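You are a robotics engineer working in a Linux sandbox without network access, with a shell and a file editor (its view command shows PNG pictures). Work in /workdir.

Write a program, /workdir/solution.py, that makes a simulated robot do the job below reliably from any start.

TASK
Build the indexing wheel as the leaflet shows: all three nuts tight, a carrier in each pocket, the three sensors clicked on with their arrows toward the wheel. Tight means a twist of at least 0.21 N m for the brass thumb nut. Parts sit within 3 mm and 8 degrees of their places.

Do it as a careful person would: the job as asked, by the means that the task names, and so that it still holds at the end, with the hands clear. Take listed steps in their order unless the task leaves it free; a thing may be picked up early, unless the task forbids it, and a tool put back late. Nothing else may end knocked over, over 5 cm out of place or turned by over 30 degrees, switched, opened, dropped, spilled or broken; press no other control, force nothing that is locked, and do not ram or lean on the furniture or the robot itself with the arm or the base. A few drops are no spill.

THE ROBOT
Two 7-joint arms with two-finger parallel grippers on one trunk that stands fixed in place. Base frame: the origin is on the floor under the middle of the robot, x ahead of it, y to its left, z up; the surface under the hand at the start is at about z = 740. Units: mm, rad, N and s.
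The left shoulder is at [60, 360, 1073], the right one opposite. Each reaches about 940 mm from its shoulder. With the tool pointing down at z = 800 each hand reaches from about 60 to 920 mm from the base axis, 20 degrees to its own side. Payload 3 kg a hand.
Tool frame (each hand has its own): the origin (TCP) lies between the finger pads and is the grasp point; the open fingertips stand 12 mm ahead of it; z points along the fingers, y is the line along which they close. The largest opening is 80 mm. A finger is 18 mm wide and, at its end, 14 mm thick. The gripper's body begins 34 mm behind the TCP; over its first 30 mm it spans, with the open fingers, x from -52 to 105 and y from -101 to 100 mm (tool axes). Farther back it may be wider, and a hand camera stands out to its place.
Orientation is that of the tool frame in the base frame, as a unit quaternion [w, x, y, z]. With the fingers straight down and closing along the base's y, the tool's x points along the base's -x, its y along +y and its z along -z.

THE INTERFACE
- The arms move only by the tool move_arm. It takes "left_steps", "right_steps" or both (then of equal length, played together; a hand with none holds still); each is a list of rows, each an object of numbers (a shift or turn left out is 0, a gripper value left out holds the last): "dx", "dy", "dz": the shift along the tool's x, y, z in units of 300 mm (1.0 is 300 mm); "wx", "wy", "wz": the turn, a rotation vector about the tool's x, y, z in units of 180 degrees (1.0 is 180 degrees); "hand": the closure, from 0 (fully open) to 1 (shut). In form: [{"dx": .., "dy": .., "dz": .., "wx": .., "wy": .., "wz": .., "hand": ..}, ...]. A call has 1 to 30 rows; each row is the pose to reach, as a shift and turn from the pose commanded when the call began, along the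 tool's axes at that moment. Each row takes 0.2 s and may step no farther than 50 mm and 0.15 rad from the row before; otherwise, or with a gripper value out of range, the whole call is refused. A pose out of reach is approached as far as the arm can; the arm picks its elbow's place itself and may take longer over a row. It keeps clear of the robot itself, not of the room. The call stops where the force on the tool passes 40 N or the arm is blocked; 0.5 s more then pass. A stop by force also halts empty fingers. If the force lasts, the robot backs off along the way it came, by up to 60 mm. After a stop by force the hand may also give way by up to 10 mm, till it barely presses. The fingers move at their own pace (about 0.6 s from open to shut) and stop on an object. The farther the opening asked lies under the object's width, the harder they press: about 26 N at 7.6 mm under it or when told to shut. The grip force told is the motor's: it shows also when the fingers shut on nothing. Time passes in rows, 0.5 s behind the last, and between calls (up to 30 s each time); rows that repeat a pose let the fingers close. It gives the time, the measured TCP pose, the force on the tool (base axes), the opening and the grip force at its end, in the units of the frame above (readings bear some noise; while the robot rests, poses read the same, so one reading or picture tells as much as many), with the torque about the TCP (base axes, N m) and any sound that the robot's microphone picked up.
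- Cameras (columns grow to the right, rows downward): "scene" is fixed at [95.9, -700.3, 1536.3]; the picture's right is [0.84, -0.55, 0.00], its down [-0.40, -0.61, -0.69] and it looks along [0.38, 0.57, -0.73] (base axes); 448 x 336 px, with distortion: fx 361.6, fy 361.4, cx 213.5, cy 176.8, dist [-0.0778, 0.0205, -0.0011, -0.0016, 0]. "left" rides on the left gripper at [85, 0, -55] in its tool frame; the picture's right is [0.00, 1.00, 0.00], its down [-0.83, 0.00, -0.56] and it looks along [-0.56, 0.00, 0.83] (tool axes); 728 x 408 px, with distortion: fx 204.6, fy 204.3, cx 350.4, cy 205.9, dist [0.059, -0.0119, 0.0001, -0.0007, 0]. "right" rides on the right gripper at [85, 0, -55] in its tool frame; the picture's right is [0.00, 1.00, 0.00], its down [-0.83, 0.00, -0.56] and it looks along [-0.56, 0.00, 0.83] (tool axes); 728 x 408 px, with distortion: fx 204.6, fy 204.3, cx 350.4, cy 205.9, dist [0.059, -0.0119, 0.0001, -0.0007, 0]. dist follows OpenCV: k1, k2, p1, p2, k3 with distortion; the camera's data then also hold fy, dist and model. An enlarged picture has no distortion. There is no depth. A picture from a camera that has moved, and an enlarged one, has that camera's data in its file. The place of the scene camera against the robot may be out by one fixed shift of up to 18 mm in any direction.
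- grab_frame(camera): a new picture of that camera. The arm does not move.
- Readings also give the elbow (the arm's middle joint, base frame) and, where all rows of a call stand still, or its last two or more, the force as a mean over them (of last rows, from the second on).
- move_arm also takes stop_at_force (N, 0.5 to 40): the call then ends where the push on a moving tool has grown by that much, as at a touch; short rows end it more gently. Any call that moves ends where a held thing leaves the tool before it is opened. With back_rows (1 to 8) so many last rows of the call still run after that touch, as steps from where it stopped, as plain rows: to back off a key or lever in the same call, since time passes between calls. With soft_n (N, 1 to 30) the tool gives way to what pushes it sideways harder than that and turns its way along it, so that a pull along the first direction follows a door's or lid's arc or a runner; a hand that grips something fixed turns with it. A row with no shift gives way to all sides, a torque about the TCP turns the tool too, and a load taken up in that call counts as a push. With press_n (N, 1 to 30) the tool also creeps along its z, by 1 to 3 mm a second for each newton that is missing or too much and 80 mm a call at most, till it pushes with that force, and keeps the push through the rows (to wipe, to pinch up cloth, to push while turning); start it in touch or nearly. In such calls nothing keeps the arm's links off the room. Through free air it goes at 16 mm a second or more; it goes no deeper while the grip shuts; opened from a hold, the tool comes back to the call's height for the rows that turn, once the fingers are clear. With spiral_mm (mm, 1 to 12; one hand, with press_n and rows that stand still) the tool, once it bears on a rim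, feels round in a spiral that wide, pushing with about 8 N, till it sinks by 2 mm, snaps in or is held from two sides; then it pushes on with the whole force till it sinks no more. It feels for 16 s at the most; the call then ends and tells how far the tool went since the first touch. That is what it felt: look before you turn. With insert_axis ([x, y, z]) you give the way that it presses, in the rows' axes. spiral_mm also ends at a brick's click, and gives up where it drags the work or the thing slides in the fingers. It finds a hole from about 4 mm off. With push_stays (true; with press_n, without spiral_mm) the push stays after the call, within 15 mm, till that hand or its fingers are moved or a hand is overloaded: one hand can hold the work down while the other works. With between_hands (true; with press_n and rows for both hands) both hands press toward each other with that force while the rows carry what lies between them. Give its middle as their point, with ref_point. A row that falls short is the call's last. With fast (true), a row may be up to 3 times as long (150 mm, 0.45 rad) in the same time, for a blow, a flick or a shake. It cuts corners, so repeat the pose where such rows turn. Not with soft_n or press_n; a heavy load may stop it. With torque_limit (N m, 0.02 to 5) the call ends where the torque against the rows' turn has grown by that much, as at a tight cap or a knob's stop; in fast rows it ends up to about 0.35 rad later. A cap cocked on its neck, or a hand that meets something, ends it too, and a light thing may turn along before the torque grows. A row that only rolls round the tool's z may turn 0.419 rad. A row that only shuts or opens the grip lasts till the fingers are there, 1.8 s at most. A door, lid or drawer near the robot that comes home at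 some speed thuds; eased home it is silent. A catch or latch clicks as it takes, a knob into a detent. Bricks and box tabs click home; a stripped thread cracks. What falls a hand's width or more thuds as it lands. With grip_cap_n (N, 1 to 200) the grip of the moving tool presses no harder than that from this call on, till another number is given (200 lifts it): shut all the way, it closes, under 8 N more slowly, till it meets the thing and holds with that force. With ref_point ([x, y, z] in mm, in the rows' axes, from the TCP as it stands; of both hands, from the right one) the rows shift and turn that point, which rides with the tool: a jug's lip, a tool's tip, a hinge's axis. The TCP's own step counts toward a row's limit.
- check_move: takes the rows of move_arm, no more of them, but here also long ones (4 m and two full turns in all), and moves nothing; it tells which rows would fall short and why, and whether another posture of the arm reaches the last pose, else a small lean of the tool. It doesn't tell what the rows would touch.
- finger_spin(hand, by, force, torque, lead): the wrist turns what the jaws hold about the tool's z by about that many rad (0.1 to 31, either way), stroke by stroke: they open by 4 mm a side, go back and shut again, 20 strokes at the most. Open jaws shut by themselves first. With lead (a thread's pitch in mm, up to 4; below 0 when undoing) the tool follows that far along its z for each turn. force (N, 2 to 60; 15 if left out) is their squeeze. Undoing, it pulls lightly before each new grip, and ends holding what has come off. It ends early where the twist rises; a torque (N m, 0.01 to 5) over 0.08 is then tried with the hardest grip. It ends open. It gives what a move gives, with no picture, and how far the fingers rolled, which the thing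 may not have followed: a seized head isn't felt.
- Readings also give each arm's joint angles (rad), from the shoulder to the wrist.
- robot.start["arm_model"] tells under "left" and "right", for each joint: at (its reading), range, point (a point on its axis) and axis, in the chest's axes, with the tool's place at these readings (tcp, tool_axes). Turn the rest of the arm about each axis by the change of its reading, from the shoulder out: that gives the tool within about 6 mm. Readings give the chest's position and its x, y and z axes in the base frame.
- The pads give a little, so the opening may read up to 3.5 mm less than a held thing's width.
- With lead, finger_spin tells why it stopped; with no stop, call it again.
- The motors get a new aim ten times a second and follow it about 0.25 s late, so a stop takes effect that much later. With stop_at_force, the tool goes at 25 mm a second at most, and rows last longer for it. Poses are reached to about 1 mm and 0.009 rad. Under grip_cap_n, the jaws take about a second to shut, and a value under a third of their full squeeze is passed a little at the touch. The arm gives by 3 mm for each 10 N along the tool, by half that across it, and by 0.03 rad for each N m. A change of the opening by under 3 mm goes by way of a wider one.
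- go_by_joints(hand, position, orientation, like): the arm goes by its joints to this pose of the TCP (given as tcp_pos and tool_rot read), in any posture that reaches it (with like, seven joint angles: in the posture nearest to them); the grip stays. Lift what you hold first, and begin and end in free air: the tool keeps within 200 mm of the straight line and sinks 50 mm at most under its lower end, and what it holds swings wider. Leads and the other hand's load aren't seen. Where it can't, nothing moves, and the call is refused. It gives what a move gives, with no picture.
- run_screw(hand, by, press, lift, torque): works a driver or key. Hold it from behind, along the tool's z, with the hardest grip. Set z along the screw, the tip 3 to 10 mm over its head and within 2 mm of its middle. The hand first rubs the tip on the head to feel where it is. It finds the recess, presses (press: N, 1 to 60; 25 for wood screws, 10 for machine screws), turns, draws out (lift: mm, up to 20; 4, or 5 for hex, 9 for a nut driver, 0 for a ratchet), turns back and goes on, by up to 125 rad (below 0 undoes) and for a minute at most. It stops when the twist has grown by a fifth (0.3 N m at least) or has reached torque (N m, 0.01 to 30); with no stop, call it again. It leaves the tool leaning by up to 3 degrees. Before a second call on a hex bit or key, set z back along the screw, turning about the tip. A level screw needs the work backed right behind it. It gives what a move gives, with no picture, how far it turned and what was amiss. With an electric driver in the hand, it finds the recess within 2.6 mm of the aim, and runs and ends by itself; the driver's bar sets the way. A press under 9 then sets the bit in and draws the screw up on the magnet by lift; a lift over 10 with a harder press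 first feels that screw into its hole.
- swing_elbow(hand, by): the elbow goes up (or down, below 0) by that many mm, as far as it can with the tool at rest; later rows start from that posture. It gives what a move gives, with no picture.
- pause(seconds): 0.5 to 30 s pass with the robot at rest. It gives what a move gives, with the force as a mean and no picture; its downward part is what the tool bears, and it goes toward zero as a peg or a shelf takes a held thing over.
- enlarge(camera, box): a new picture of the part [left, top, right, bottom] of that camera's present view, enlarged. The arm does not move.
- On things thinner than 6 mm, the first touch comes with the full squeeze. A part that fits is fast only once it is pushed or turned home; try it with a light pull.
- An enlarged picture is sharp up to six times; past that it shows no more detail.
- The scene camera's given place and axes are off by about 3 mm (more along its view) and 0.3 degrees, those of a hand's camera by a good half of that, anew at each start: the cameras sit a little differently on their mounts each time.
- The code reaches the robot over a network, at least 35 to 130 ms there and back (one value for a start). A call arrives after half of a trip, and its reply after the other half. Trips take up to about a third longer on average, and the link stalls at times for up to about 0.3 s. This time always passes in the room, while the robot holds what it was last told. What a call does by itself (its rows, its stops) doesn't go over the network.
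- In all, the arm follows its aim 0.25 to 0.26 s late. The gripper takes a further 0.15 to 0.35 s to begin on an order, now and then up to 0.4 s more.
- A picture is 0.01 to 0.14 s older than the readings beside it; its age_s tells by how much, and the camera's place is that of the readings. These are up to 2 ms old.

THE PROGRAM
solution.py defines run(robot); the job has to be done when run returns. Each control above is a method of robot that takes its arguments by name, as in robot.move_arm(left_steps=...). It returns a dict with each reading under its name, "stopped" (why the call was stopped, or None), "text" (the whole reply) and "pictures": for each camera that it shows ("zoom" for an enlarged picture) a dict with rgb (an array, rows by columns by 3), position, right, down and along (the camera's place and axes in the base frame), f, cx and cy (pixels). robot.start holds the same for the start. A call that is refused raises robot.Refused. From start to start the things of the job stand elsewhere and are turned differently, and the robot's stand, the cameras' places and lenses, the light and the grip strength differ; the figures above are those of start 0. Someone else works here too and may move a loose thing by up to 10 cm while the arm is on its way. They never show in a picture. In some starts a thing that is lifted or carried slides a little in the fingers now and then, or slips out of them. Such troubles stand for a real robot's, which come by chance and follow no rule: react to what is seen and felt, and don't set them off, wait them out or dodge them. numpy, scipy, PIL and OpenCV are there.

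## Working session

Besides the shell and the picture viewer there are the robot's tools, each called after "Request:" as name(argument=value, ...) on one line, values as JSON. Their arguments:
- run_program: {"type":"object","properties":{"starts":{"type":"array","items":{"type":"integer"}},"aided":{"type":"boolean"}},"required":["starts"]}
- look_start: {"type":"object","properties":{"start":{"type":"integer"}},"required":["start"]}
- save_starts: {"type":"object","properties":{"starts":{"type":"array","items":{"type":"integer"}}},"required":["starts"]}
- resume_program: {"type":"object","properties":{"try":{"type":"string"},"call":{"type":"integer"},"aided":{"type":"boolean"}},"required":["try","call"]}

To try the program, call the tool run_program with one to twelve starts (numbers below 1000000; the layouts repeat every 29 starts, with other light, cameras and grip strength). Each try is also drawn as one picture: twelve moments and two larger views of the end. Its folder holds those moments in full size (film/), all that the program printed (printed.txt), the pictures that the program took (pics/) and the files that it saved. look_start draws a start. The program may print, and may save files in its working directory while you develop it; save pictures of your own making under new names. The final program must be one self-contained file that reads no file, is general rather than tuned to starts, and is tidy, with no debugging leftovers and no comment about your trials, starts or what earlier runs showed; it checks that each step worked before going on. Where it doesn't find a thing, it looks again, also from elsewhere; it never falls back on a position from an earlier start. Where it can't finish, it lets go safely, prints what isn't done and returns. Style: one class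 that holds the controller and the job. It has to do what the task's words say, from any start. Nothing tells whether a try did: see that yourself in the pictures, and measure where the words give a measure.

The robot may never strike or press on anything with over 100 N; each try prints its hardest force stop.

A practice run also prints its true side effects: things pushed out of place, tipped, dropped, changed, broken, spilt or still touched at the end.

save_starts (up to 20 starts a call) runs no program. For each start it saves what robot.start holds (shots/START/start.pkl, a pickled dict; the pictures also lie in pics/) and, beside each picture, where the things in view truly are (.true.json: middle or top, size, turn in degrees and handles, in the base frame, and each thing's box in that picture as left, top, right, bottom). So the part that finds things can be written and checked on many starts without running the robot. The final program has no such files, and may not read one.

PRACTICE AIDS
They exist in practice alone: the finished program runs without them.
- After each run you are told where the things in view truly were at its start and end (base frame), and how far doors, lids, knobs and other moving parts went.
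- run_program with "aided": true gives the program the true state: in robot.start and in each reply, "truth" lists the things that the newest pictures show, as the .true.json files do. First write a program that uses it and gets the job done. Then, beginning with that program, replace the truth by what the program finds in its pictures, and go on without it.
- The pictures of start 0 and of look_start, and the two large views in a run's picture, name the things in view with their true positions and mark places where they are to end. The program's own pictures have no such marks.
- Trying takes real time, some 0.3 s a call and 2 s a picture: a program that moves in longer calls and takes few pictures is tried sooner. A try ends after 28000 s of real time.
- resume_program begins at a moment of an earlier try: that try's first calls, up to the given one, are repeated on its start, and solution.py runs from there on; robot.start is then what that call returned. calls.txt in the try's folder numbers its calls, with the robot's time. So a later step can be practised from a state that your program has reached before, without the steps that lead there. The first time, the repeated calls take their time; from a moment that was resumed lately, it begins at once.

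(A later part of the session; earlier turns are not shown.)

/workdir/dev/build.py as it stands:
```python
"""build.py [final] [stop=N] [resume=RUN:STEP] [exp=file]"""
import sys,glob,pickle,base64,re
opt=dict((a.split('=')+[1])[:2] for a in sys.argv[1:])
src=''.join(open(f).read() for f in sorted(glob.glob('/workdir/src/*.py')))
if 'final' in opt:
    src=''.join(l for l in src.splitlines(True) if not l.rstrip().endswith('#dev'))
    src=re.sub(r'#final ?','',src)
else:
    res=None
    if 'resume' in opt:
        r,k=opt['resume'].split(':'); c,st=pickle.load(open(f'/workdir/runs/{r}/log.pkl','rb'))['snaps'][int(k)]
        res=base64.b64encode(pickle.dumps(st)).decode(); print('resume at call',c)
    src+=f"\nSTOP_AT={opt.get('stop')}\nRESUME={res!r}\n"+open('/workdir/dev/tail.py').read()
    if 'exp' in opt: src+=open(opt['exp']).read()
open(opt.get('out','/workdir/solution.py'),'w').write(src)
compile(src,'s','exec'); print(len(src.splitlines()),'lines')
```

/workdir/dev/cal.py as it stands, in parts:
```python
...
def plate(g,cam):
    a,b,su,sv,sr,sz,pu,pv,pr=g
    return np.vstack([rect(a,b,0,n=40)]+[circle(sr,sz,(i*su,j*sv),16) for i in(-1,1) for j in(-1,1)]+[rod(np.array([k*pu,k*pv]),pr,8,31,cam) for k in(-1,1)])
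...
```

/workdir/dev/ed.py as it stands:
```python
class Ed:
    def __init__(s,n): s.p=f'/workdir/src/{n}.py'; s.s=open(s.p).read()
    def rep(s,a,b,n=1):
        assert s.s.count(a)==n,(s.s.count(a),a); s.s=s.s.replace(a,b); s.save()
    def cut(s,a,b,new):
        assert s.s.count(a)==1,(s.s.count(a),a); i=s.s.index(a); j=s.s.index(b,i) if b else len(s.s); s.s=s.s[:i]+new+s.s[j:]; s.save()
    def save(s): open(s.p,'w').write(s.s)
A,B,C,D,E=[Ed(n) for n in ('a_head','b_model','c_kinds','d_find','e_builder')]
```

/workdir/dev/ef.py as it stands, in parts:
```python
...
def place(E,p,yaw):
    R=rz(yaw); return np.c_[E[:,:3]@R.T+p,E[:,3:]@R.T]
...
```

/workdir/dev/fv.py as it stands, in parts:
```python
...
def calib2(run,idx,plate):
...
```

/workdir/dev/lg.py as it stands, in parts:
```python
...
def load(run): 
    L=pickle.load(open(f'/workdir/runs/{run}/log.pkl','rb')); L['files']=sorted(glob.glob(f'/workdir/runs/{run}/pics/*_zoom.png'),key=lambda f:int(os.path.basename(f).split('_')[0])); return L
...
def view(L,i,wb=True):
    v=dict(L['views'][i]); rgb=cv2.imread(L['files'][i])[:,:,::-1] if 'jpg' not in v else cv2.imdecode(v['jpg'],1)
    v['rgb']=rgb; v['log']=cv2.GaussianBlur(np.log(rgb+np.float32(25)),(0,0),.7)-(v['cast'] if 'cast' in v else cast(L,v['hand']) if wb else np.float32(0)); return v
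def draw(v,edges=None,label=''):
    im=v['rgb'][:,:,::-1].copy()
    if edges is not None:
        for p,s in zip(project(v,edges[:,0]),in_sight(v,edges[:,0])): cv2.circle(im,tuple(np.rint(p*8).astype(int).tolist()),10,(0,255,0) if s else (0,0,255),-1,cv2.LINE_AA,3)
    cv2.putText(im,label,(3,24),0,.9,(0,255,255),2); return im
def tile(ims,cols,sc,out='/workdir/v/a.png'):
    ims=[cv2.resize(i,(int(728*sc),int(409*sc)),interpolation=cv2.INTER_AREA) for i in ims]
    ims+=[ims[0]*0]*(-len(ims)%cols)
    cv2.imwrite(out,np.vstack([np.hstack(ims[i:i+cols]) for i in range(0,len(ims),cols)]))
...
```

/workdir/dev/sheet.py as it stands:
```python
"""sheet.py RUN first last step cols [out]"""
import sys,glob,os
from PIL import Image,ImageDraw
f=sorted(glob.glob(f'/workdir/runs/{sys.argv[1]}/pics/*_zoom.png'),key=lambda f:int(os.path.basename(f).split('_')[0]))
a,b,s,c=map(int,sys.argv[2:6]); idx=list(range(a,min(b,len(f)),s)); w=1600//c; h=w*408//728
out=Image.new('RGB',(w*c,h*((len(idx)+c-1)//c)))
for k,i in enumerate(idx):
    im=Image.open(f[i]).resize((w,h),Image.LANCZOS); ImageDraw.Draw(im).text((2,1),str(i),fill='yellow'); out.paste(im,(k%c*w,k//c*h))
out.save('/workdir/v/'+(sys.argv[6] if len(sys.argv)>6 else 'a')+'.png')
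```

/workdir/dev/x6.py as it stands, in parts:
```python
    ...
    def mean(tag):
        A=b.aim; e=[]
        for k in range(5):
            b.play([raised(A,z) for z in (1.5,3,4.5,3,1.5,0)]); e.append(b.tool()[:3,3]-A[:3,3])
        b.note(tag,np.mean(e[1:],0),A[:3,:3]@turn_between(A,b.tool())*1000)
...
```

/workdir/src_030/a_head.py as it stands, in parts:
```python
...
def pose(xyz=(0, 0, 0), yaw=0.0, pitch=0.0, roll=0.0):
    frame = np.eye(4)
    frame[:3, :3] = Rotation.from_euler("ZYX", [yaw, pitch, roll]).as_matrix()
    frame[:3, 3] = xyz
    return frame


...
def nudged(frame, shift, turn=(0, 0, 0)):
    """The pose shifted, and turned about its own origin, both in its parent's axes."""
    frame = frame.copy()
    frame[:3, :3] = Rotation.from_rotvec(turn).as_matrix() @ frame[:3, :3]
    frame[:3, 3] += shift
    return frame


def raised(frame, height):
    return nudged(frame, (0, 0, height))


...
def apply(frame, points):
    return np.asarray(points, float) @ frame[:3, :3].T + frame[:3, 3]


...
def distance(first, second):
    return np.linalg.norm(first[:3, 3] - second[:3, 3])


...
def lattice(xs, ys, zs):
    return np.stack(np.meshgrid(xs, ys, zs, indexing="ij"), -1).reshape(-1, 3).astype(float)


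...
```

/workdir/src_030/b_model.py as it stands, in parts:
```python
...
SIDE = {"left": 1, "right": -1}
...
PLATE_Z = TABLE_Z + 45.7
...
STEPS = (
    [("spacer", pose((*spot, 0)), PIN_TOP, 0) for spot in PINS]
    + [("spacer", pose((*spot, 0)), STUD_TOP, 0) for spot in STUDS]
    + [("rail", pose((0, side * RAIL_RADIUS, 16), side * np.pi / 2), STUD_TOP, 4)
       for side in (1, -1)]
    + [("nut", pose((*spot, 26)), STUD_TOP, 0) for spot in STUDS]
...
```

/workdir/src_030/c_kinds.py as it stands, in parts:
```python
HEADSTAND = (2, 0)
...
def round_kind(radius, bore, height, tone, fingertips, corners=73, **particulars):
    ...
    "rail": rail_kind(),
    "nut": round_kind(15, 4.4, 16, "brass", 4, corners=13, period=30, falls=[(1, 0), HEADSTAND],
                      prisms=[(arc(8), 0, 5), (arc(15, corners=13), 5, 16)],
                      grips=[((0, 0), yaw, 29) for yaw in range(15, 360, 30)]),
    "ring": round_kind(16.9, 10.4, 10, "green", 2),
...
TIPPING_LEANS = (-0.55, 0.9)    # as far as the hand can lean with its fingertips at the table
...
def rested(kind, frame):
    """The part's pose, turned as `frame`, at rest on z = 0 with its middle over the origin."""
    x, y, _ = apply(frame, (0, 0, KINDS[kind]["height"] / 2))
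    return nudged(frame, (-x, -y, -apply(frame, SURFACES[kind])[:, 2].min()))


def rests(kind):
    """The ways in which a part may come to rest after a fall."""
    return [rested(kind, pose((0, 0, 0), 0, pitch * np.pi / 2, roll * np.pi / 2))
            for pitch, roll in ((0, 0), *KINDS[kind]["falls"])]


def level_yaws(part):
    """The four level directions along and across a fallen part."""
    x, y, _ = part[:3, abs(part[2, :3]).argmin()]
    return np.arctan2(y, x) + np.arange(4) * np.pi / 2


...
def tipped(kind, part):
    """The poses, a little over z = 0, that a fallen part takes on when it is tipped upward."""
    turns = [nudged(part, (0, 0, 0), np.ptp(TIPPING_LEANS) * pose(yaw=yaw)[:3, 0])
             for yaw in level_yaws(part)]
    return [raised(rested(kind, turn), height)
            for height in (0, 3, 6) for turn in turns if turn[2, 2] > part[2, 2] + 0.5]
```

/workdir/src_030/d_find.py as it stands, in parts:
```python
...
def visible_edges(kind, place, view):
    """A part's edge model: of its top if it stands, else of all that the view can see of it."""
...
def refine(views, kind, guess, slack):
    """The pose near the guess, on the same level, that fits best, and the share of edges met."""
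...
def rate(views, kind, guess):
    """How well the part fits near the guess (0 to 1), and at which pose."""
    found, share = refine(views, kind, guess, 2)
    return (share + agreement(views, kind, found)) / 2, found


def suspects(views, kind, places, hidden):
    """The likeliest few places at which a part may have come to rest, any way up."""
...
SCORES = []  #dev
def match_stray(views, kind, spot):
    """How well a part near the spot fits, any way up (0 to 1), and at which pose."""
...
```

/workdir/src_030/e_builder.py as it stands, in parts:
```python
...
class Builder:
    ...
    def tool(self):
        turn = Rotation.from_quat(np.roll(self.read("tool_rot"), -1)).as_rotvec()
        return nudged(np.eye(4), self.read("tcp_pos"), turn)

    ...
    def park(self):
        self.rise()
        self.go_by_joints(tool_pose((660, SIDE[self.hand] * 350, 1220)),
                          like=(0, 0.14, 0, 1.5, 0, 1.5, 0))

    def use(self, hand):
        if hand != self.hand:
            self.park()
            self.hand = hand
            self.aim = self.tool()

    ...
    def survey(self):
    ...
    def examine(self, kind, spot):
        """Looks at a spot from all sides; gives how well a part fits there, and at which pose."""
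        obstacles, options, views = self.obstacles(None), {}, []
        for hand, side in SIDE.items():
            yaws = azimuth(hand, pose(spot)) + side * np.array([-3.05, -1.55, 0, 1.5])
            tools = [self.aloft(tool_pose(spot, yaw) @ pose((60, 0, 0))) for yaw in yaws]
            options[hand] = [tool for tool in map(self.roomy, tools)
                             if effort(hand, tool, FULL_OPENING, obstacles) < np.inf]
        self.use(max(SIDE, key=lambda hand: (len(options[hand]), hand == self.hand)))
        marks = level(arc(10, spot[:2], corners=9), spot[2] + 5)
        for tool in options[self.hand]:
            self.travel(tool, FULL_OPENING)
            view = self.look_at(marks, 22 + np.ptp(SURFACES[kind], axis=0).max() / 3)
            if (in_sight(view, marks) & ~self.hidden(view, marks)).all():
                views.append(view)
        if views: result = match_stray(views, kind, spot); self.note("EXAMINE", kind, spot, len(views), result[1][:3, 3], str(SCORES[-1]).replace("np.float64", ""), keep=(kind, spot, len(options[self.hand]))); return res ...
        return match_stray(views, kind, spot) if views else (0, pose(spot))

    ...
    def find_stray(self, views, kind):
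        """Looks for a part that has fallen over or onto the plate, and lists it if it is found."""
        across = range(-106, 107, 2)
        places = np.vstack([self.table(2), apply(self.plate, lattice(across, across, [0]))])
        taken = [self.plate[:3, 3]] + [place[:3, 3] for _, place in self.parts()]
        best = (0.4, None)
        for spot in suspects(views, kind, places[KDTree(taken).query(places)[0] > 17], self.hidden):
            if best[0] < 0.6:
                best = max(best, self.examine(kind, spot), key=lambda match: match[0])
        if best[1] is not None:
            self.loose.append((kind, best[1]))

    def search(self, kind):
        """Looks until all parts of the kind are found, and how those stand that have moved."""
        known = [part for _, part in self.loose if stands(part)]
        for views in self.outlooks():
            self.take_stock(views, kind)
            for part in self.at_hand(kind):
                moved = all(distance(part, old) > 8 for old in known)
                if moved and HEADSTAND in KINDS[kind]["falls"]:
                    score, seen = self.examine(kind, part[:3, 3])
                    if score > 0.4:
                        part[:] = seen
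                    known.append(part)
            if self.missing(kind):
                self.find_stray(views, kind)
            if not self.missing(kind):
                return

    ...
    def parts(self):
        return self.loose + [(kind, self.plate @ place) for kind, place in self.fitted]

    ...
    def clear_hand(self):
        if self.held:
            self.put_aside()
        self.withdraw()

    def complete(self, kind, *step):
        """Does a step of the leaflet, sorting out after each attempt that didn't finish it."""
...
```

View /workdir/v/a.png

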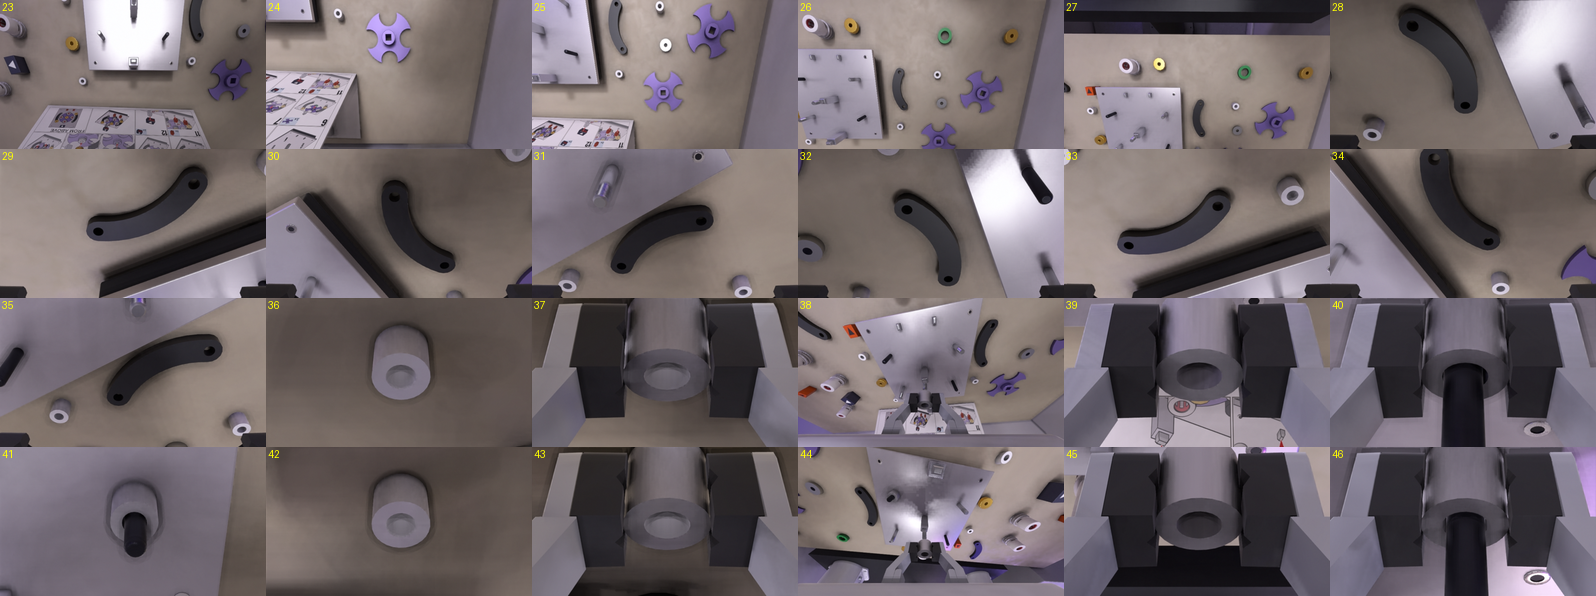

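```bash
cd /workdir/dev && cat > /tmp/e.py <<'EOF'
from ed import *
C.rep('''    "nut": round_kind(15, 4.4, 16, "brass", 4, corners=13, period=30, falls=[(1, 0), HEADSTAND],
''','''    "nut": round_kind(15, 4.4, 16, "brass", 4, corners=13, period=30,
                      falls=[(0.41, 0), (1, 0), HEADSTAND],
''')
C.cut('''    turns = [nudged(part, (0, 0, 0), np.ptp(TIPPING_LEANS)''',None,'''    angle = min(np.ptp(TIPPING_LEANS), np.arccos(max(part[2, 2], -1)))
    turns = [nudged(part, (0, 0, 0), angle * pose(yaw=yaw)[:3, 0]) for yaw in level_yaws(part)]
    return [raised(rested(kind, turn), height)
            for height in (0, 3, 6) for turn in turns if turn[2, 2] > part[2, 2] + 0.15]
''')
E.cut('''        taken = [self.plate[:3, 3]] + [place[:3, 3] for _, place in self.parts()]''','''    def search(self, kind):''','''        taken = KDTree([self.plate[:3, 3]] + [place[:3, 3] for _, place in self.parts()])
        best, stray = 0.4, None
        for spot in suspects(views, kind, places[taken.query(places)[0] > 17], self.hidden):
            if best < 0.6:
                score, found = self.examine(kind, spot)
                if score > best and taken.query(found[:3, 3])[0] > 12:
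                    best, stray = score, found
        if stray is not None:
            self.loose.append((kind, stray))

''')
EOF
cp /tmp/e.py e_.py && python3 e_.py && rm e_.py && diff -r ../src ../src_030; python3 sheet.py 030_start1030 154 184 1 6
```

```text
diff -r ../src/c_kinds.py ../src_030/c_kinds.py
63,64c63
<     "nut": round_kind(15, 4.4, 16, "brass", 4, corners=13, period=30,
<                       falls=[(0.41, 0), (1, 0), HEADSTAND],
---
>     "nut": round_kind(15, 4.4, 16, "brass", 4, corners=13, period=30, falls=[(1, 0), HEADSTAND],
137,138c136,137
<     angle = min(np.ptp(TIPPING_LEANS), np.arccos(max(part[2, 2], -1)))
<     turns = [nudged(part, (0, 0, 0), angle * pose(yaw=yaw)[:3, 0]) for yaw in level_yaws(part)]
---
>     turns = [nudged(part, (0, 0, 0), np.ptp(TIPPING_LEANS) * pose(yaw=yaw)[:3, 0])
>              for yaw in level_yaws(part)]
140c139
<             for height in (0, 3, 6) for turn in turns if turn[2, 2] > part[2, 2] + 0.15]
---
>             for height in (0, 3, 6) for turn in turns if turn[2, 2] > part[2, 2] + 0.5]
diff -r ../src/e_builder.py ../src_030/e_builder.py
376,384c376,382
<         taken = KDTree([self.plate[:3, 3]] + [place[:3, 3] for _, place in self.parts()])
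<         best, stray = 0.4, None
<         for spot in suspects(views, kind, places[taken.query(places)[0] > 17], self.hidden):
<             if best < 0.6:
<                 score, found = self.examine(kind, spot)
<                 if score > best and taken.query(found[:3, 3])[0] > 12:
<                     best, stray = score, found
<         if stray is not None:
<             self.loose.append((kind, stray))
---
>         taken = [self.plate[:3, 3]] + [place[:3, 3] for _, place in self.parts()]
>         best = (0.4, None)
>         for spot in suspects(views, kind, places[KDTree(taken).query(places)[0] > 17], self.hidden):
>             if best[0] < 0.6:
>                 best = max(best, self.examine(kind, spot), key=lambda match: match[0])
>         if best[1] is not None:
>             self.loose.append((kind, best[1]))
```

View /workdir/v/a.png

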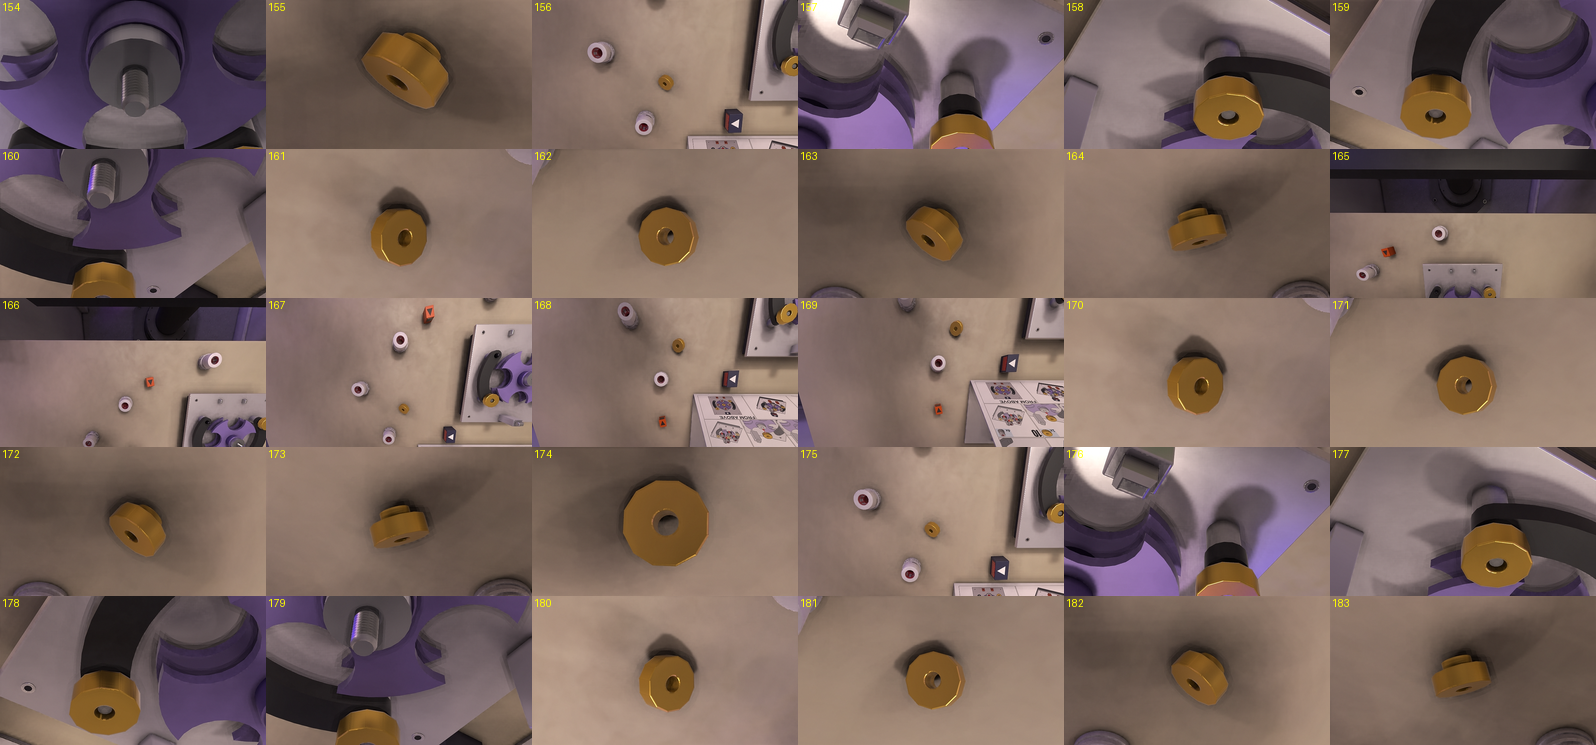

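```bash
cd /workdir/dev && cat > w2.py <<'E'
from fv import *
g=calib2('030_start1030',range(1,7),pose((500,20,PLATE_Z)))
ims=[]
for idx in (range(161,165),range(170,174),range(180,184)):
    V=[g(i) for i in idx]
    # spot = where the optical axes meet the table
    P=[]
    for v in V:
        C=v['camera']; d=C[:3,:3]@np.r_[(np.array([364,204])-v['centre'])/v['f'],1]; P.append(C[:3,3]+d*(745-C[2,3])/d[2])
    spot=np.mean(P,0); spot[2]=740
    s,p=match_stray(V,'nut',spot); print(spot,s,p[:3,2],p[:3,3],str(SCORES[-1]).replace('np.float64',''))
    ims+=[draw(v,apply(p,visible_edges('nut',p,v))) for v in V]
for i in (155,174):
    v=g(i,opening=42); f,s=refine([v],'nut',p,3); print(s,distance(f,p)); ims.append(draw(v,apply(f,visible_edges('nut',f,v))))
tile(ims[:4]+ims[-2:],3,.7)
for i in (156,175):
    print(suspects([g(i)],'nut',lattice(range(400,700,2),range(-400,-100,2),[740]),lambda v,p:np.zeros(len(p),bool)),SCORES[-3:][-1])
E
python3 w2.py
```

```text
off [-0.66  1.66  0.05 -0.05 -0.62  3.51 -0.    0.    0.    0.  ] 0.9773967264224473 [ 0.07 -0.03 -0.04]
[ 585.11 -237.4   740.  ] 0.4933472138112075 [ 0.36 -0.48  0.8 ] [ 580.54 -232.05  744.77] [((0.49), (0.0), [-1, 0, 1], [0.4, -0.5]), ((0.29), (0.0), [0, 0, -1], [-0.0, -0.0]), ((0.29), (0.0), [0, 0, -1], [0.0, -0.0]), ((0.29), (0.0), [0, 0, -1], [0.0, 0.0]), ((0.29), (0.0), [0, 0, -1], [-0.0, 0.0]), ((0.28), (0.0), [0, 0, 1], [0.0, 0.0]), ((0.28), (0.0), [0, 0, 1], [0.0, 0.0])]
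[ 585.56 -237.79  740.  ] 0.48844487363819944 [ 0.37 -0.47  0.8 ] [ 580.33 -232.06  744.77] [((0.49), (0.0), [-1, 0, 1], [0.4, -0.5]), ((0.31), (0.0), [0, 0, -1], [0.0, -0.0]), ((0.31), (0.0), [0, 0, -1], [0.0, 0.0]), ((0.31), (0.0), [0, 0, -1], [-0.0, -0.0]), ((0.31), (0.0), [0, 0, -1], [-0.0, 0.0]), ((0.29), (0.0), [0, 0, 1], [0.0, 0.0]), ((0.29), (0.0), [0, 0, 1], [0.0, 0.0])]
[ 585.73 -236.48  740.  ] 0.48122283394054877 [ 0.37 -0.47  0.8 ] [ 580.4  -232.22  744.77] [((0.48), (0.0), [-1, 0, 1], [0.4, -0.5]), ((0.32), (0.0), [0, 0, -1], [0.0, -0.0]), ((0.31), (0.0), [0, 0, -1], [0.0, 0.0]), ((0.31), (0.0), [0, 0, -1], [-0.0, 0.0]), ((0.31), (0.0), [0, 0, 1], [0.0, 0.0]), ((0.3), (0.0), [0, 0, -1], [-0.0, -0.0]), ((0.28), (0.0), [0, 0, 1], [0.0, 0.0])]
0.47297297297297297 0.5978744325084988
0.8939393939393939 1.815728352445297
[array([ 583.48, -235.81,  740.  ])] 0.6607667513084361
[array([ 583.43, -235.77,  740.  ])] 0.6812789668020813
```

View /workdir/v/a.png

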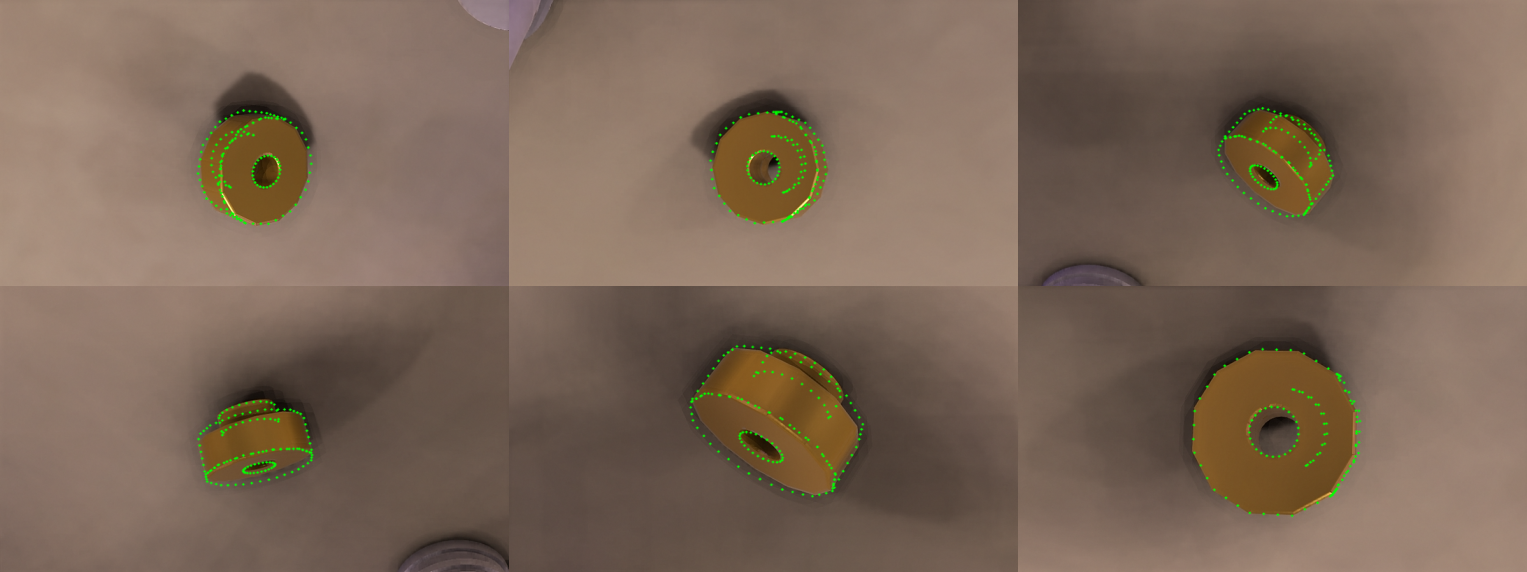

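```bash
cd /workdir/dev && cat > w2.py <<'E'
from fv import *
g=calib2('030_start1030',range(1,7),pose((500,20,PLATE_Z)))
V=[g(i) for i in range(161,165)]; W=[g(i,opening=42) for i in (155,174)]
for spin in (0,15):
  for q in (.41,.43,.44,.45,.46,.47,.49):
    r=rested('nut',pose((0,0,0),0,q*np.pi/2)@pose(yaw=np.radians(spin)))
    s,p=rate(V,'nut',pose((583.4,-235.8,740),np.arctan2(-.48,.36))@r)
    print(spin,q,round(s,2),p[:3,3],[round(refine([v],'nut',p,3)[1],2) for v in W])
E
python3 w2.py
```

```text
off [-0.66  1.66  0.05 -0.05 -0.62  3.51 -0.    0.    0.    0.  ] 0.9773967264224473 [ 0.07 -0.03 -0.04]
0 0.41 0.49 [ 580.58 -232.03  744.77] [np.float64(0.5), np.float64(0.95)]
0 0.43 0.51 [ 580.31 -231.35  745.23] [np.float64(0.47), np.float64(0.94)]
0 0.44 0.51 [ 580.18 -231.07  745.46] [np.float64(0.58), np.float64(0.92)]
0 0.45 0.5 [ 580.04 -231.07  745.69] [np.float64(0.6), np.float64(0.78)]
0 0.46 0.5 [ 579.85 -230.98  745.91] [np.float64(0.59), np.float64(0.73)]
0 0.47 0.48 [ 579.85 -230.72  746.14] [np.float64(0.65), np.float64(0.7)]
0 0.49 0.45 [ 579.62 -230.61  746.58] [np.float64(0.7), np.float64(0.47)]
15 0.41 0.51 [ 580.39 -232.01  744.79] [np.float64(0.48), np.float64(0.85)]
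15 0.43 0.54 [ 580.1  -231.5   745.16] [np.float64(0.46), np.float64(0.85)]
15 0.44 0.55 [ 580.22 -231.19  745.38] [np.float64(0.53), np.float64(0.85)]
15 0.45 0.54 [ 580.07 -231.07  745.61] [np.float64(0.54), np.float64(0.71)]
15 0.46 0.52 [ 579.84 -231.02  745.83] [np.float64(0.61), np.float64(0.64)]
15 0.47 0.5 [ 579.68 -230.79  746.05] [np.float64(0.68), np.float64(0.63)]
15 0.49 0.46 [ 579.55 -230.73  746.49] [np.float64(0.69), np.float64(0.64)]
```

```bash
cd /workdir/dev && sed -i 's/falls=\[(0.41, 0)/falls=[(0.44, 0)/' ../src/c_kinds.py && cat > w3.py <<'E'
from lg import *
from multiprocessing import Pool
def job(run):
    L=load(run); out=[]
    for n,vi,k in L['keep']:
        if n=='EXAMINE' and k[0]=='nut':
            V=[view(L,i) for i in range(vi-k[2]+1,vi+1)]
            s,p=match_stray(V,'nut',k[1]); o=SCORES[-1]
            other=[x for x in o if x[2]!=o[0][2]]
            out.append(f"{run} {vi} {k[1]} {s:.2f} z{p[2,2]:.2f} next {other[0][0] if other else 0} {other[0][2] if other else 0}")
    return out
runs=[os.path.basename(os.path.dirname(f)) for f in sorted(glob.glob('/workdir/runs/02[2-9]*/log.pkl'))]
with Pool(6) as p:
    for o in p.map(job,runs):
        for l in o[:6]: print(l)
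E
python3 w3.py; cat sim.py | head -80; cat x10.py x9.py
```

```text
023_start14 109 [ 498.12 -139.97  740.  ] 0.83 z1.00 next 0.35 [0, 0, -1]
023_start27 67 [ 337.56 -114.8   740.  ] 0.86 z1.00 next 0.31 [0, 0, -1]
026_start33 105 [475.22 329.81 740.  ] 0.92 z1.00 next 0.34 [0, 0, -1]
026_start34 111 [ 327.18 -263.48  740.  ] 0.87 z1.00 next 0.37 [0, 0, -1]
026_start34 120 [ 269.14 -167.14  740.  ] 0.56 z0.00 next 0.27 [0, 0, 1]
026_start34 126 [475.69 330.62 740.  ] 0.53 z0.00 next 0.28 [0, 0, 1]
026_start34 132 [475.25 330.82 740.  ] 0.54 z0.00 next 0.28 [0, 0, 1]
026_start34 138 [435.92 330.18 740.  ] 0.84 z1.00 next 0.34 [0, 0, -1]
026_start35 72 [366.84 144.65 740.  ] 0.79 z1.00 next 0.31 [0, 0, -1]
026_start35 109 [ 554.27 -228.64  740.  ] 0.83 z1.00 next 0.36 [0, 0, -1]
026_start39 72 [446.75 186.99 740.  ] 0.86 z1.00 next 0.33 [0, 0, -1]
026_start39 109 [435.05 330.02 740.  ] 0.79 z1.00 next 0.34 [0, 0, -1]
026_start46 106 [435.27 329.9  740.  ] 0.77 z1.00 next 0.33 [0, 0, -1]
028_start13 74 [ 526.44 -129.76  740.  ] 0.83 z1.00 next 0.34 [0, 0, -1]
028_start13 118 [315.49 392.49 740.  ] 0.90 z1.00 next 0.36 [0, 0, -1]
028_start13 125 [514.42 328.83 740.  ] 0.86 z1.00 next 0.31 [0, 0, -1]
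028_start18 122 [442.92  60.02 740.  ] 0.86 z1.00 next 0.3 [0, 0, -1]
028_start2 111 [ 490.05 -180.8   740.  ] 0.90 z1.00 next 0.35 [0, 0, -1]
028_start7 76 [290.   359.51 740.  ] 0.80 z1.00 next 0.34 [0, 0, -1]
028_start7 91 [413.28 285.35 740.  ] 0.85 z1.00 next 0.36 [0, 0, -1]
028_start9 151 [408.45 367.55 740.  ] 0.83 z1.00 next 0.38 [0, 0, -1]
029_start68 127 [535.56 332.07 740.  ] 0.80 z1.00 next 0.36 [0, 0, -1]
029_start71 101 [514.58 329.16 740.  ] 0.86 z1.00 next 0.34 [0, 0, -1]
029_start72 109 [ 400.4  -179.13  756.  ] 0.16 z-1.00 next 0.12 [-1, 0, 0]
029_start72 115 [ 448.97 -175.37  740.  ] 0.88 z1.00 next 0.37 [0, 0, -1]
029_start84 103 [495.21 329.13 740.  ] 0.91 z1.00 next 0.35 [0, 0, -1]
"""offline kinematic run of the job from a survey snapshot: sim.py [shuffle=N] [drop=P] runs/DIR..."""
import sys,time,traceback; sys.path.insert(0,'/workdir/dev')
from ik import *
import lg
opt=dict(a.split('=') for a in sys.argv[1:] if '=' in a)
def ik(h,q,T):
    for k in range(6): q=step(h,q,T)
    return q
HIST=[]
class Fake:
    class Refused(Exception): pass
class Sim(Builder):
    def note(s,*a,keep=None):
        if a[0].isupper(): s.notes.append(f'#{len(s.fitted)} '+' '.join(f'{x:.2f}' if isinstance(x,float) else str(x) for x in a))
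    def snapshot(s): pass
    def tool(s): return s.T[s.hand]
    def read(s,n): return {'joint angles':s.q[s.hand],'width':np.array(s.w),'contact_force':np.zeros(3),'elbow':np.zeros(3)}[n]
    def worst(s,k,v):
        if v<s.W.get(k,(1e9,))[0]: s.W[k]=(v,len(s.fitted),s.hand[0],[f.name for f in traceback.extract_stack()[-7:-3] if f.name not in('move','fit','complete','build')],s.tool()[:3,3].round().tolist())
    def check(s,obs):
        h=s.hand; q=s.q[h]; r=AM[h]['range']; m=np.minimum(q-r[:,0],r[:,1]-q); P=fk(h,q)[1]
        for j in range(7): s.worst(f'q{j+1}',m[j])
        if h=='left': s.worst('elbow',405-P[3][1])
        s.worst('gap',clearances(s.tool(),s.w,obs).min())
        if 'trace' in opt:
            HIST.append(' '.join(map(str,([f.name for f in traceback.extract_stack()[-5:-3]],h,s.tool()[:3,3].round(),s.tool()[:3,2],round(heading(s.tool()),2),q,P[3][1].round()))))
            if m.min()<-.1: print('\n'.join(HIST[-int(opt['trace']):])); sys.exit()
        # forearm against leaflet
        arm=np.linspace(P[3],P[5],12); loc=apply(np.linalg.inv(s.leaflet@LEAFLET_SHEET),arm); s.worst('arm',np.linalg.norm(np.maximum(abs(loc)-(150,210,0),0),axis=1).min()-60)
    def play(s,poses,opening=None,**o):
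        obs=s.obstacles(s.target); h=s.hand; s.ncalls+=1
        if opening is not None: s.w=opening or s.want
        for T in poses:
            if distance(T,s.T[h])>50 or angle_between(T,s.T[h])>(.15 if distance(T,s.T[h])>.01 else .419): s.notes.append('REFUSED')
            s.q[h]=step(h,s.q[h],T); s.T[h]=s.aim=T; s.rows+=1; s.check(obs[np.linalg.norm(obs[:,:2]-T[:2,3],axis=1)<330])
        if 'press_n' in o: P=s.aim@np.linalg.inv(s.touch[1]); P[2,3]=s.target[2,3]; s.loose.append((s.touch[0],P)); s.target=P
        if s.held and s.slip and s.aim[2,3]>870:
            k=s.held; s.held=None; s.slip=False; tree=KDTree(s.obstacles(None)[:,:2])
            while True:
                xy=s.trail[0]+rng.normal(0,35,2)
                if tree.query(xy)[0]>25 and xy[0]>s.plate[0,3]-230 and xy[1]<500: break
            R=rests(k); s.loose.append((k,pose((*xy,TABLE_Z),rng.uniform(0,7))@R[rng.integers(1,len(R))])); raise RuntimeError(f'drop {k} {xy.round()} {s.loose[-1][1][2,:3].round()}')
        return True
    def go_by_joints(s,T,like):
        h=s.hand; q1=ik(h,np.array(like,float),T); obs=s.obstacles(None); s.nj+=1
        for q in np.linspace(s.q[h],q1,6): s.q[h]=q; s.T[h]=fk(h,q)[0]; s.check(obs)
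        s.T[h]=s.aim=T
    def look(s,*a): return None
    look_at=look
    def hidden(s,v,p): return np.zeros(len(p),bool)
    def take_stock(s,v,k=None): pass
    def search(s,kind):
        for p in s.trail: s.look_around(p)
        if HEADSTAND in KINDS[kind]['falls'] or not stands(s.loose[-1][1]):
            k,P=s.loose[-1]; s.examine(k,(P-rested(k,P))[:3,3])
    def measure_hold(s): return True
    def reach(s,kind,part,hand,grip,width):
        s.target=part; s.want=width; r=Builder.reach(s,kind,part,hand,grip,width)
        s.touch=(kind,grip)
        return r
    def pick(s,kind,part,*a):
        Builder.pick(s,kind,part,*a); s.slip=stands(part) and len(s.tried)==1 and bool(KINDS[kind]['falls']) and rng.random()<float(opt.get('drop',0))
    def set_down(s,goal):
        k=s.held; Builder.set_down(s,goal); mid=apply(goal,(0,0,KINDS[k]['height']/2)); R=rests(k)
        if KINDS[k]['period']<90: R=[r@pose(yaw=y) for r in R for y in np.arange(4)*np.pi/2]
        s.loose.append((k,min((pose((*mid[:2],TABLE_Z),y)@r for r in R for y in np.arange(0,6.3,.03)),key=lambda P:-np.trace(P[:3,:3].T@goal[:3,:3]))))
    def clicked(s): return True
    def roll(s,a,**o): Builder.roll(s,a); return 'torque_limit' not in o
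    def snug(s): return .3
lg.refine=lambda v,k,g,s:(g,1); lg.match_plate=lambda v,g,a,b:(g,1); lg.in_sight=lambda v,p:np.ones(len(p),bool); lg.match_stray=lambda v,k,s:(1,pose(s)); lg.SCORES.append(''); lg.traceback=traceback
for d in [a for a in sys.argv[1:] if '=' not in a]:
  for n in range(int(opt.get('shuffle',1))):
    rng=np.random.default_rng([n,int(opt.get('seed',0)),int(d.split('start')[1])])
    S=pickle.load(open(d+'/log.pkl','rb'))['snaps'][int(opt.get('step',0))][1]; b=Sim.__new__(Sim); vars(b).update(S)
    b.robot=Fake; b.q={h:np.array(b.reading[h+'_joint angles']) for h in SIDE}; b.T={h:toolof(b.reading,h) for h in SIDE}; b.aim=b.tool()
    b.w=80; b.W={}; b.notes=[]; b.target=None; b.slip=False; b.rows=b.ncalls=b.nj=0; t=time.time()
    if 'shuffle' in opt:
        b.loose=[(k,p@pose(yaw=rng.uniform(0,7))) for k,p in b.loose]
    if 'pre' in opt: exec(open(opt['pre']).read())
    b.build()

def EXPERIMENT(b):
    b.survey(); rng=np.random.default_rng(int(b.plate[0,3]*1000)); armed=[None]
    call=b.call; pick=b.pick
    def mypick(kind,part,*a):
        pick(kind,part,*a)
        if len(b.tried)==1 and rng.random()<{'scanner':.7,'carrier':.4,'spacer':.25,'nut':.25,'rail':.25,'wheel':.25}.get(kind,.35): armed[0]=int(rng.integers(1,7))
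    def mycall(control,**a):
        rows=a.get(b.hand+'_steps')
        if armed[0] is not None and b.held and rows and len(rows)>3:
            k=min(armed[0],len(rows)-3); armed[0]=None; rows[k]['hand']=float(1-(b.read('width')+5)/80); del rows[k+7:]
            call(control,**a); b.aim=b.tool(); b.note('DROP',b.held,k,b.trail[0]); b.reading['stopped']='the held thing left the tool'; return b.reading
        return call(control,**a)
    b.call=mycall; b.pick=mypick
    for step in STEPS:
        LOG['snaps'][len(b.fitted)]=(len(LOG['calls']),copy.deepcopy({k:v for k,v in vars(b).items() if k not in('robot','call','pick')}))
        try: b.complete(*step)
        except LookupError as e:
            b.note('GAVEUP',e); print('gave up',len(b.fitted),e); b.clear_hand(); return

def EXPERIMENT(b):
    b.use('right'); b.use('left')
    b.move(tool_pose((480,20,890),-1.2))
    def chk(T):
        rows=[]
        for target in route(b.hand,b.aim,[T],45)[:30]:
            row = np.r_[apply(np.linalg.inv(b.aim), target[:3, 3]) / 300, turn_between(b.aim, target) / np.pi]
            rows.append(dict(zip(("dx", "dy", "dz", "wx", "wy", "wz"), row.round(7).tolist())))
        return b.robot.check_move(left_steps=rows)
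    t=time.time(); out=[]
    r=chk(tool_pose((255,-379,886),-2.48)); print({k:v for k,v in r.items() if k!='pictures'},time.time()-t)
    for z in (886,1030,800):
      for x in (255,285,315,345):
        for y in (-440,-380,-300,-200):
            for yaw in (-2.48,-0.91,2.24):
                if time.time()-t<900: out.append((x,y,z,yaw,chk(tool_pose((x,y,z),yaw))['text']))
    pickle.dump(out,open('chk.pkl','wb')); print(len(out),time.time()-t)
```

```bash
cd /workdir && cat > dev/pre1.py <<'E'
b.loose=[(k,pose(p[:3,3],rng.uniform(0,7))@rests(k)[1] if k=='nut' else p) for k,p in b.loose]
E
for r in 58 66 68 70 71 72; do (timeout 550 python3 dev/sim.py v=1 pre=dev/pre1.py runs/029_start$r > /tmp/s$r.txt 2>&1 &) ; done; sleep 5; while pgrep -f dev/sim.py >/dev/null; do sleep 3; done; cat /tmp/s{58,66,68,70,71,72}.txt | cut -c1-220; nproc
```

```text
029_start58 0 20 51s rows 3306 calls 562 gbj 24
      #6 SHIFT nut 4.16 left lean -0.00 -0.00 [449.97 329.03 745.46] 0.77
      #6 EXAMINE nut [455.  329.9 740. ] 4 [455.  329.9 740. ] 
      #6 SHIFT nut 7.81 left lean -0.52 0.14 [435.  269.9 743. ] 1.00
      #6 EXAMINE nut [435.  269.9 740. ] 4 [435.  269.9 740. ] 
      #6 SHIFT nut 9.34 left lean -0.00 -0.00 [ 530.04 -188.92  745.46] 0.77
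      #6 EXAMINE nut [ 535.  -190.1  740. ] 4 [ 535.  -190.1  740. ] 
      #6 SHIFT nut 7.88 left lean -0.52 0.14 [455.  329.9 746. ] 1.00
      #6 EXAMINE nut [455.  329.9 740. ] 4 [455.  329.9 740. ] 
      #6 SHIFT nut 10.27 right lean -0.52 0.14 [ 535.  -190.1  740. ] 1.00
      #6 EXAMINE nut [ 535.  -190.1  740. ] 4 [ 535.  -190.1  740. ] 
      #16 SHIFT carrier 4.26 right lean 0.15 0.15 [ 455.  -290.1  740. ] 1.00
      #16 EXAMINE carrier [ 455.  -290.1  740. ] 4 [ 455.  -290.1  740. ] 
      #18 SHIFT sensor 9.20 right lean -0.30 -0.30 [ 515.  -350.1  740. ] 1.00
      #18 EXAMINE sensor [ 515.  -350.1  740. ] 4 [ 515.  -350.1  740. ] 
029_start66 0 20 48s rows 3296 calls 592 gbj 31
      #6 SHIFT nut 7.97 right lean -0.00 -0.00 [ 479.62 -312.14  745.46] 0.77
      #6 EXAMINE nut [ 475.   -309.99  740.  ] 4 [ 475.   -309.99  740.  ] 
      #6 SHIFT nut 4.88 left lean -0.00 -0.00 [530.76 367.17 745.46] 0.77
      #6 EXAMINE nut [535.   370.01 740.  ] 4 [535.   370.01 740.  ] 
      #6 SHIFT nut 3.49 left lean -0.00 -0.00 [430.2  248.29 745.46] 0.77
      #6 EXAMINE nut [435.   250.01 740.  ] 4 [435.   250.01 740.  ] 
      #6 SHIFT nut 15.58 left lean -0.52 0.14 [ 475.   -309.99  740.  ] 1.00
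      #6 EXAMINE nut [ 475.   -309.99  740.  ] 4 [ 475.   -309.99  740.  ] 
      #6 SHIFT nut 9.73 left lean -0.52 0.14 [535.   370.01 740.  ] 1.00
      #6 EXAMINE nut [535.   370.01 740.  ] 4 [535.   370.01 740.  ] 
      #6 SHIFT nut 3.43 left lean -0.00 -0.00 [429.93 249.51 745.46] 0.77
      #6 EXAMINE nut [435.   250.01 740.  ] 4 [435.   250.01 740.  ] 
      #6 SHIFT nut 14.64 left lean 0.78 0.21 [435.   250.01 740.  ] 1.00
      #6 EXAMINE nut [435.   250.01 740.  ] 4 [435.   250.01 740.  ] 
029_start68 0 20 52s rows 3041 calls 544 gbj 13
      #5 DRAG rail 11.59 5.73 [-25. -25.   0.] right lean -0.00 [0. 0.]
      #6 SHIFT nut 9.25 right lean 0.78 0.21 [ 435.   -350.03  740.  ] 1.00
      #6 EXAMINE nut [ 435.   -350.03  740.  ] 3 [ 435.   -350.03  740.  ] ((11.591877132287967), (5.733752279707064), array([-25., -25.,   0.]))
      #6 SHIFT nut 11.78 right lean -0.30 -0.30 [430.04 228.79 745.46] 0.77
      #6 EXAMINE nut [435.   229.97 740.  ] 4 [435.   229.97 740.  ] ((11.591877132287967), (5.733752279707064), array([-25., -25.,   0.]))
      #6 SHIFT nut 4.19 left lean -0.00 -0.00 [430.07 311.28 745.46] 0.77
      #6 EXAMINE nut [435.   309.97 740.  ] 4 [435.   309.97 740.  ] ((11.591877132287967), (5.733752279707064), array([-25., -25.,   0.]))
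      #6 SHIFT nut 13.43 left lean -0.52 0.14 [435.   209.97 740.  ] 1.00
      #6 EXAMINE nut [435.   209.97 740.  ] 4 [435.   209.97 740.  ] ((11.591877132287967), (5.733752279707064), array([-25., -25.,   0.]))
      #6 SHIFT nut 9.97 left lean 0.78 0.21 [455.   289.97 740.  ] 1.00
      #6 EXAMINE nut [455.   289.97 740.  ] 4 [455.   289.97 740.  ] ((11.591877132287967), (5.733752279707064), array([-25., -25.,   0.]))
      #19 SHIFT scanner 9.91 right lean 0.30 0.30 [ 495.   -350.03  740.  ] 1.00
      #19 EXAMINE scanner [ 495.   -350.03  740.  ] 4 [ 495.   -350.03  740.  ] ((11.591877132287967), (5.733752279707064), array([-25., -25.,   0.]))
029_start70 0 20 51s rows 3263 calls 572 gbj 38
      #6 SHIFT nut 4.08 left lean -0.00 -0.00 [530.36 347.83 745.46] 0.77
      #6 EXAMINE nut [535.   349.95 740.  ] 4 [535.   349.95 740.  ] 
      #6 SHIFT nut 3.64 left lean -0.00 -0.00 [490.04 228.75 745.46] 0.77
      #6 EXAMINE nut [495.   229.95 740.  ] 4 [495.   229.95 740.  ] 
      #6 SHIFT nut 5.10 right lean -0.00 -0.00 [ 669.94 -309.4   745.46] 0.77
      #6 EXAMINE nut [ 675.   -310.05  740.  ] 4 [ 675.   -310.05  740.  ] 
      #6 SHIFT nut 9.42 left lean -0.52 0.14 [535.   349.95 740.  ] 1.00
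      #6 EXAMINE nut [535.   349.95 740.  ] 4 [535.   349.95 740.  ] 
      #6 SHIFT nut 9.51 left lean -0.52 0.14 [495.   229.95 740.  ] 1.00
      #6 EXAMINE nut [495.   229.95 740.  ] 4 [495.   229.95 740.  ] 
      #6 SHIFT nut 9.91 right lean -0.52 0.14 [ 675.   -310.05  740.  ] 1.00
      #6 EXAMINE nut [ 675.   -310.05  740.  ] 4 [ 675.   -310.05  740.  ] 
      #18 SHIFT sensor 4.52 right lean -0.00 -0.00 [ 635.   -350.05  740.  ] 1.00
      #18 EXAMINE sensor [ 635.   -350.05  740.  ] 4 [ 635.   -350.05  740.  ] 
029_start71 0 20 38s rows 2819 calls 514 gbj 26
      #6 SHIFT nut 7.50 left lean -0.52 0.14 [435.   289.98 740.  ] 1.00
      #6 EXAMINE nut [435.   289.98 740.  ] 4 [435.   289.98 740.  ] 
      #6 SHIFT nut 4.78 right lean -0.00 -0.00 [ 570.52 -347.59  745.46] 0.77
      #6 EXAMINE nut [ 575.   -350.02  740.  ] 4 [ 575.   -350.02  740.  ] 
      #6 SHIFT nut 6.74 right lean 0.00 0.00 [489.95 290.71 745.46] 0.77
      #6 EXAMINE nut [495.   289.98 740.  ] 4 [495.   289.98 740.  ] 
      #6 SHIFT nut 9.85 right lean -0.52 0.14 [ 575.   -350.02  740.  ] 1.00
      #6 EXAMINE nut [ 575.   -350.02  740.  ] 4 [ 575.   -350.02  740.  ] 
      #6 SHIFT nut 8.54 left lean -0.52 0.14 [495.   289.98 746.  ] 1.00
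      #6 EXAMINE nut [495.   289.98 740.  ] 4 [495.   289.98 740.  ] 
029_start72 0 20 49s rows 3273 calls 581 gbj 35
    ! gap 0.23 5 l ['pick', 'reach', 'reach', 'feel'] [573.0, 181.0, 765.0]
      #4 SHIFT rail 8.00 right lean -0.30 -0.30 [ 435.   -350.09  740.  ] 1.00
      #5 SHIFT rail 18.82 left lean -0.15 -0.15 [535.   249.91 740.  ] 1.00
      #6 SHIFT nut 3.72 left lean -0.00 -0.00 [430.07 228.6  745.46] 0.77
      #6 EXAMINE nut [435.   229.91 740.  ] 4 [435.   229.91 740.  ] 
      #6 SHIFT nut 4.67 right lean -0.00 -0.00 [ 429.91 -349.78  745.46] 0.77
      #6 EXAMINE nut [ 435.   -350.09  740.  ] 3 [ 435.   -350.09  740.  ] 
      #6 SHIFT nut 12.39 right lean -0.52 0.14 [555.   269.91 740.  ] 1.00
      #6 EXAMINE nut [555.   269.91 740.  ] 4 [555.   269.91 740.  ] 
      #6 SHIFT nut 3.48 left lean -0.00 -0.00 [429.9  229.87 745.46] 0.77
      #6 EXAMINE nut [435.   229.91 740.  ] 4 [435.   229.91 740.  ] 
      #6 SHIFT nut 8.09 right lean -0.52 0.14 [ 435.   -350.09  740.  ] 1.00
      #6 EXAMINE nut [ 435.   -350.09  740.  ] 3 [ 435.   -350.09  740.  ] 
      #6 SHIFT nut 14.90 left lean -0.52 0.14 [435.   229.91 740.  ] 1.00
      #6 EXAMINE nut [435.   229.91 740.  ] 4 [435.   229.91 740.  ] 
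2
```

```bash
cd /workdir && grep enlarge runs/030_start1030/calls.txt | sed -n '155,156p'; ls runs/030_start1030/pics | grep zoom.json | sort -n | sed -n 155p | xargs -I{} cat runs/030_start1030/pics/{} | head -c 400; cat > dev/x11.py <<'E'

def EXPERIMENT(b):
    b.fitted=[(k,p) for k,p,_,_ in STEPS[:12]]
    b.hand=min(SIDE,key=lambda h:b.reading[h+'_tcp_pos'][2]); b.aim=b.tool(); b.park(); b.use('left'); b.park()
    b.survey()
    b.complete(*STEPS[12]); b.clear_hand()
E
python3 dev/build.py exp=dev/x11.py
```

```text
866 1321.9 s enlarge
872 1331.3 s enlarge
{"position": [500.5, 105.6, 944.7], "right": [1.0, -0.0011, 0.0018], "down": [-0.0019, -0.8245, 0.5659], "along": [0.0009, -0.5659, -0.8245], "f": 1195.7, "cx": 362.9, "cy": 133.9, "age_s": 0.13}1612 lines
```

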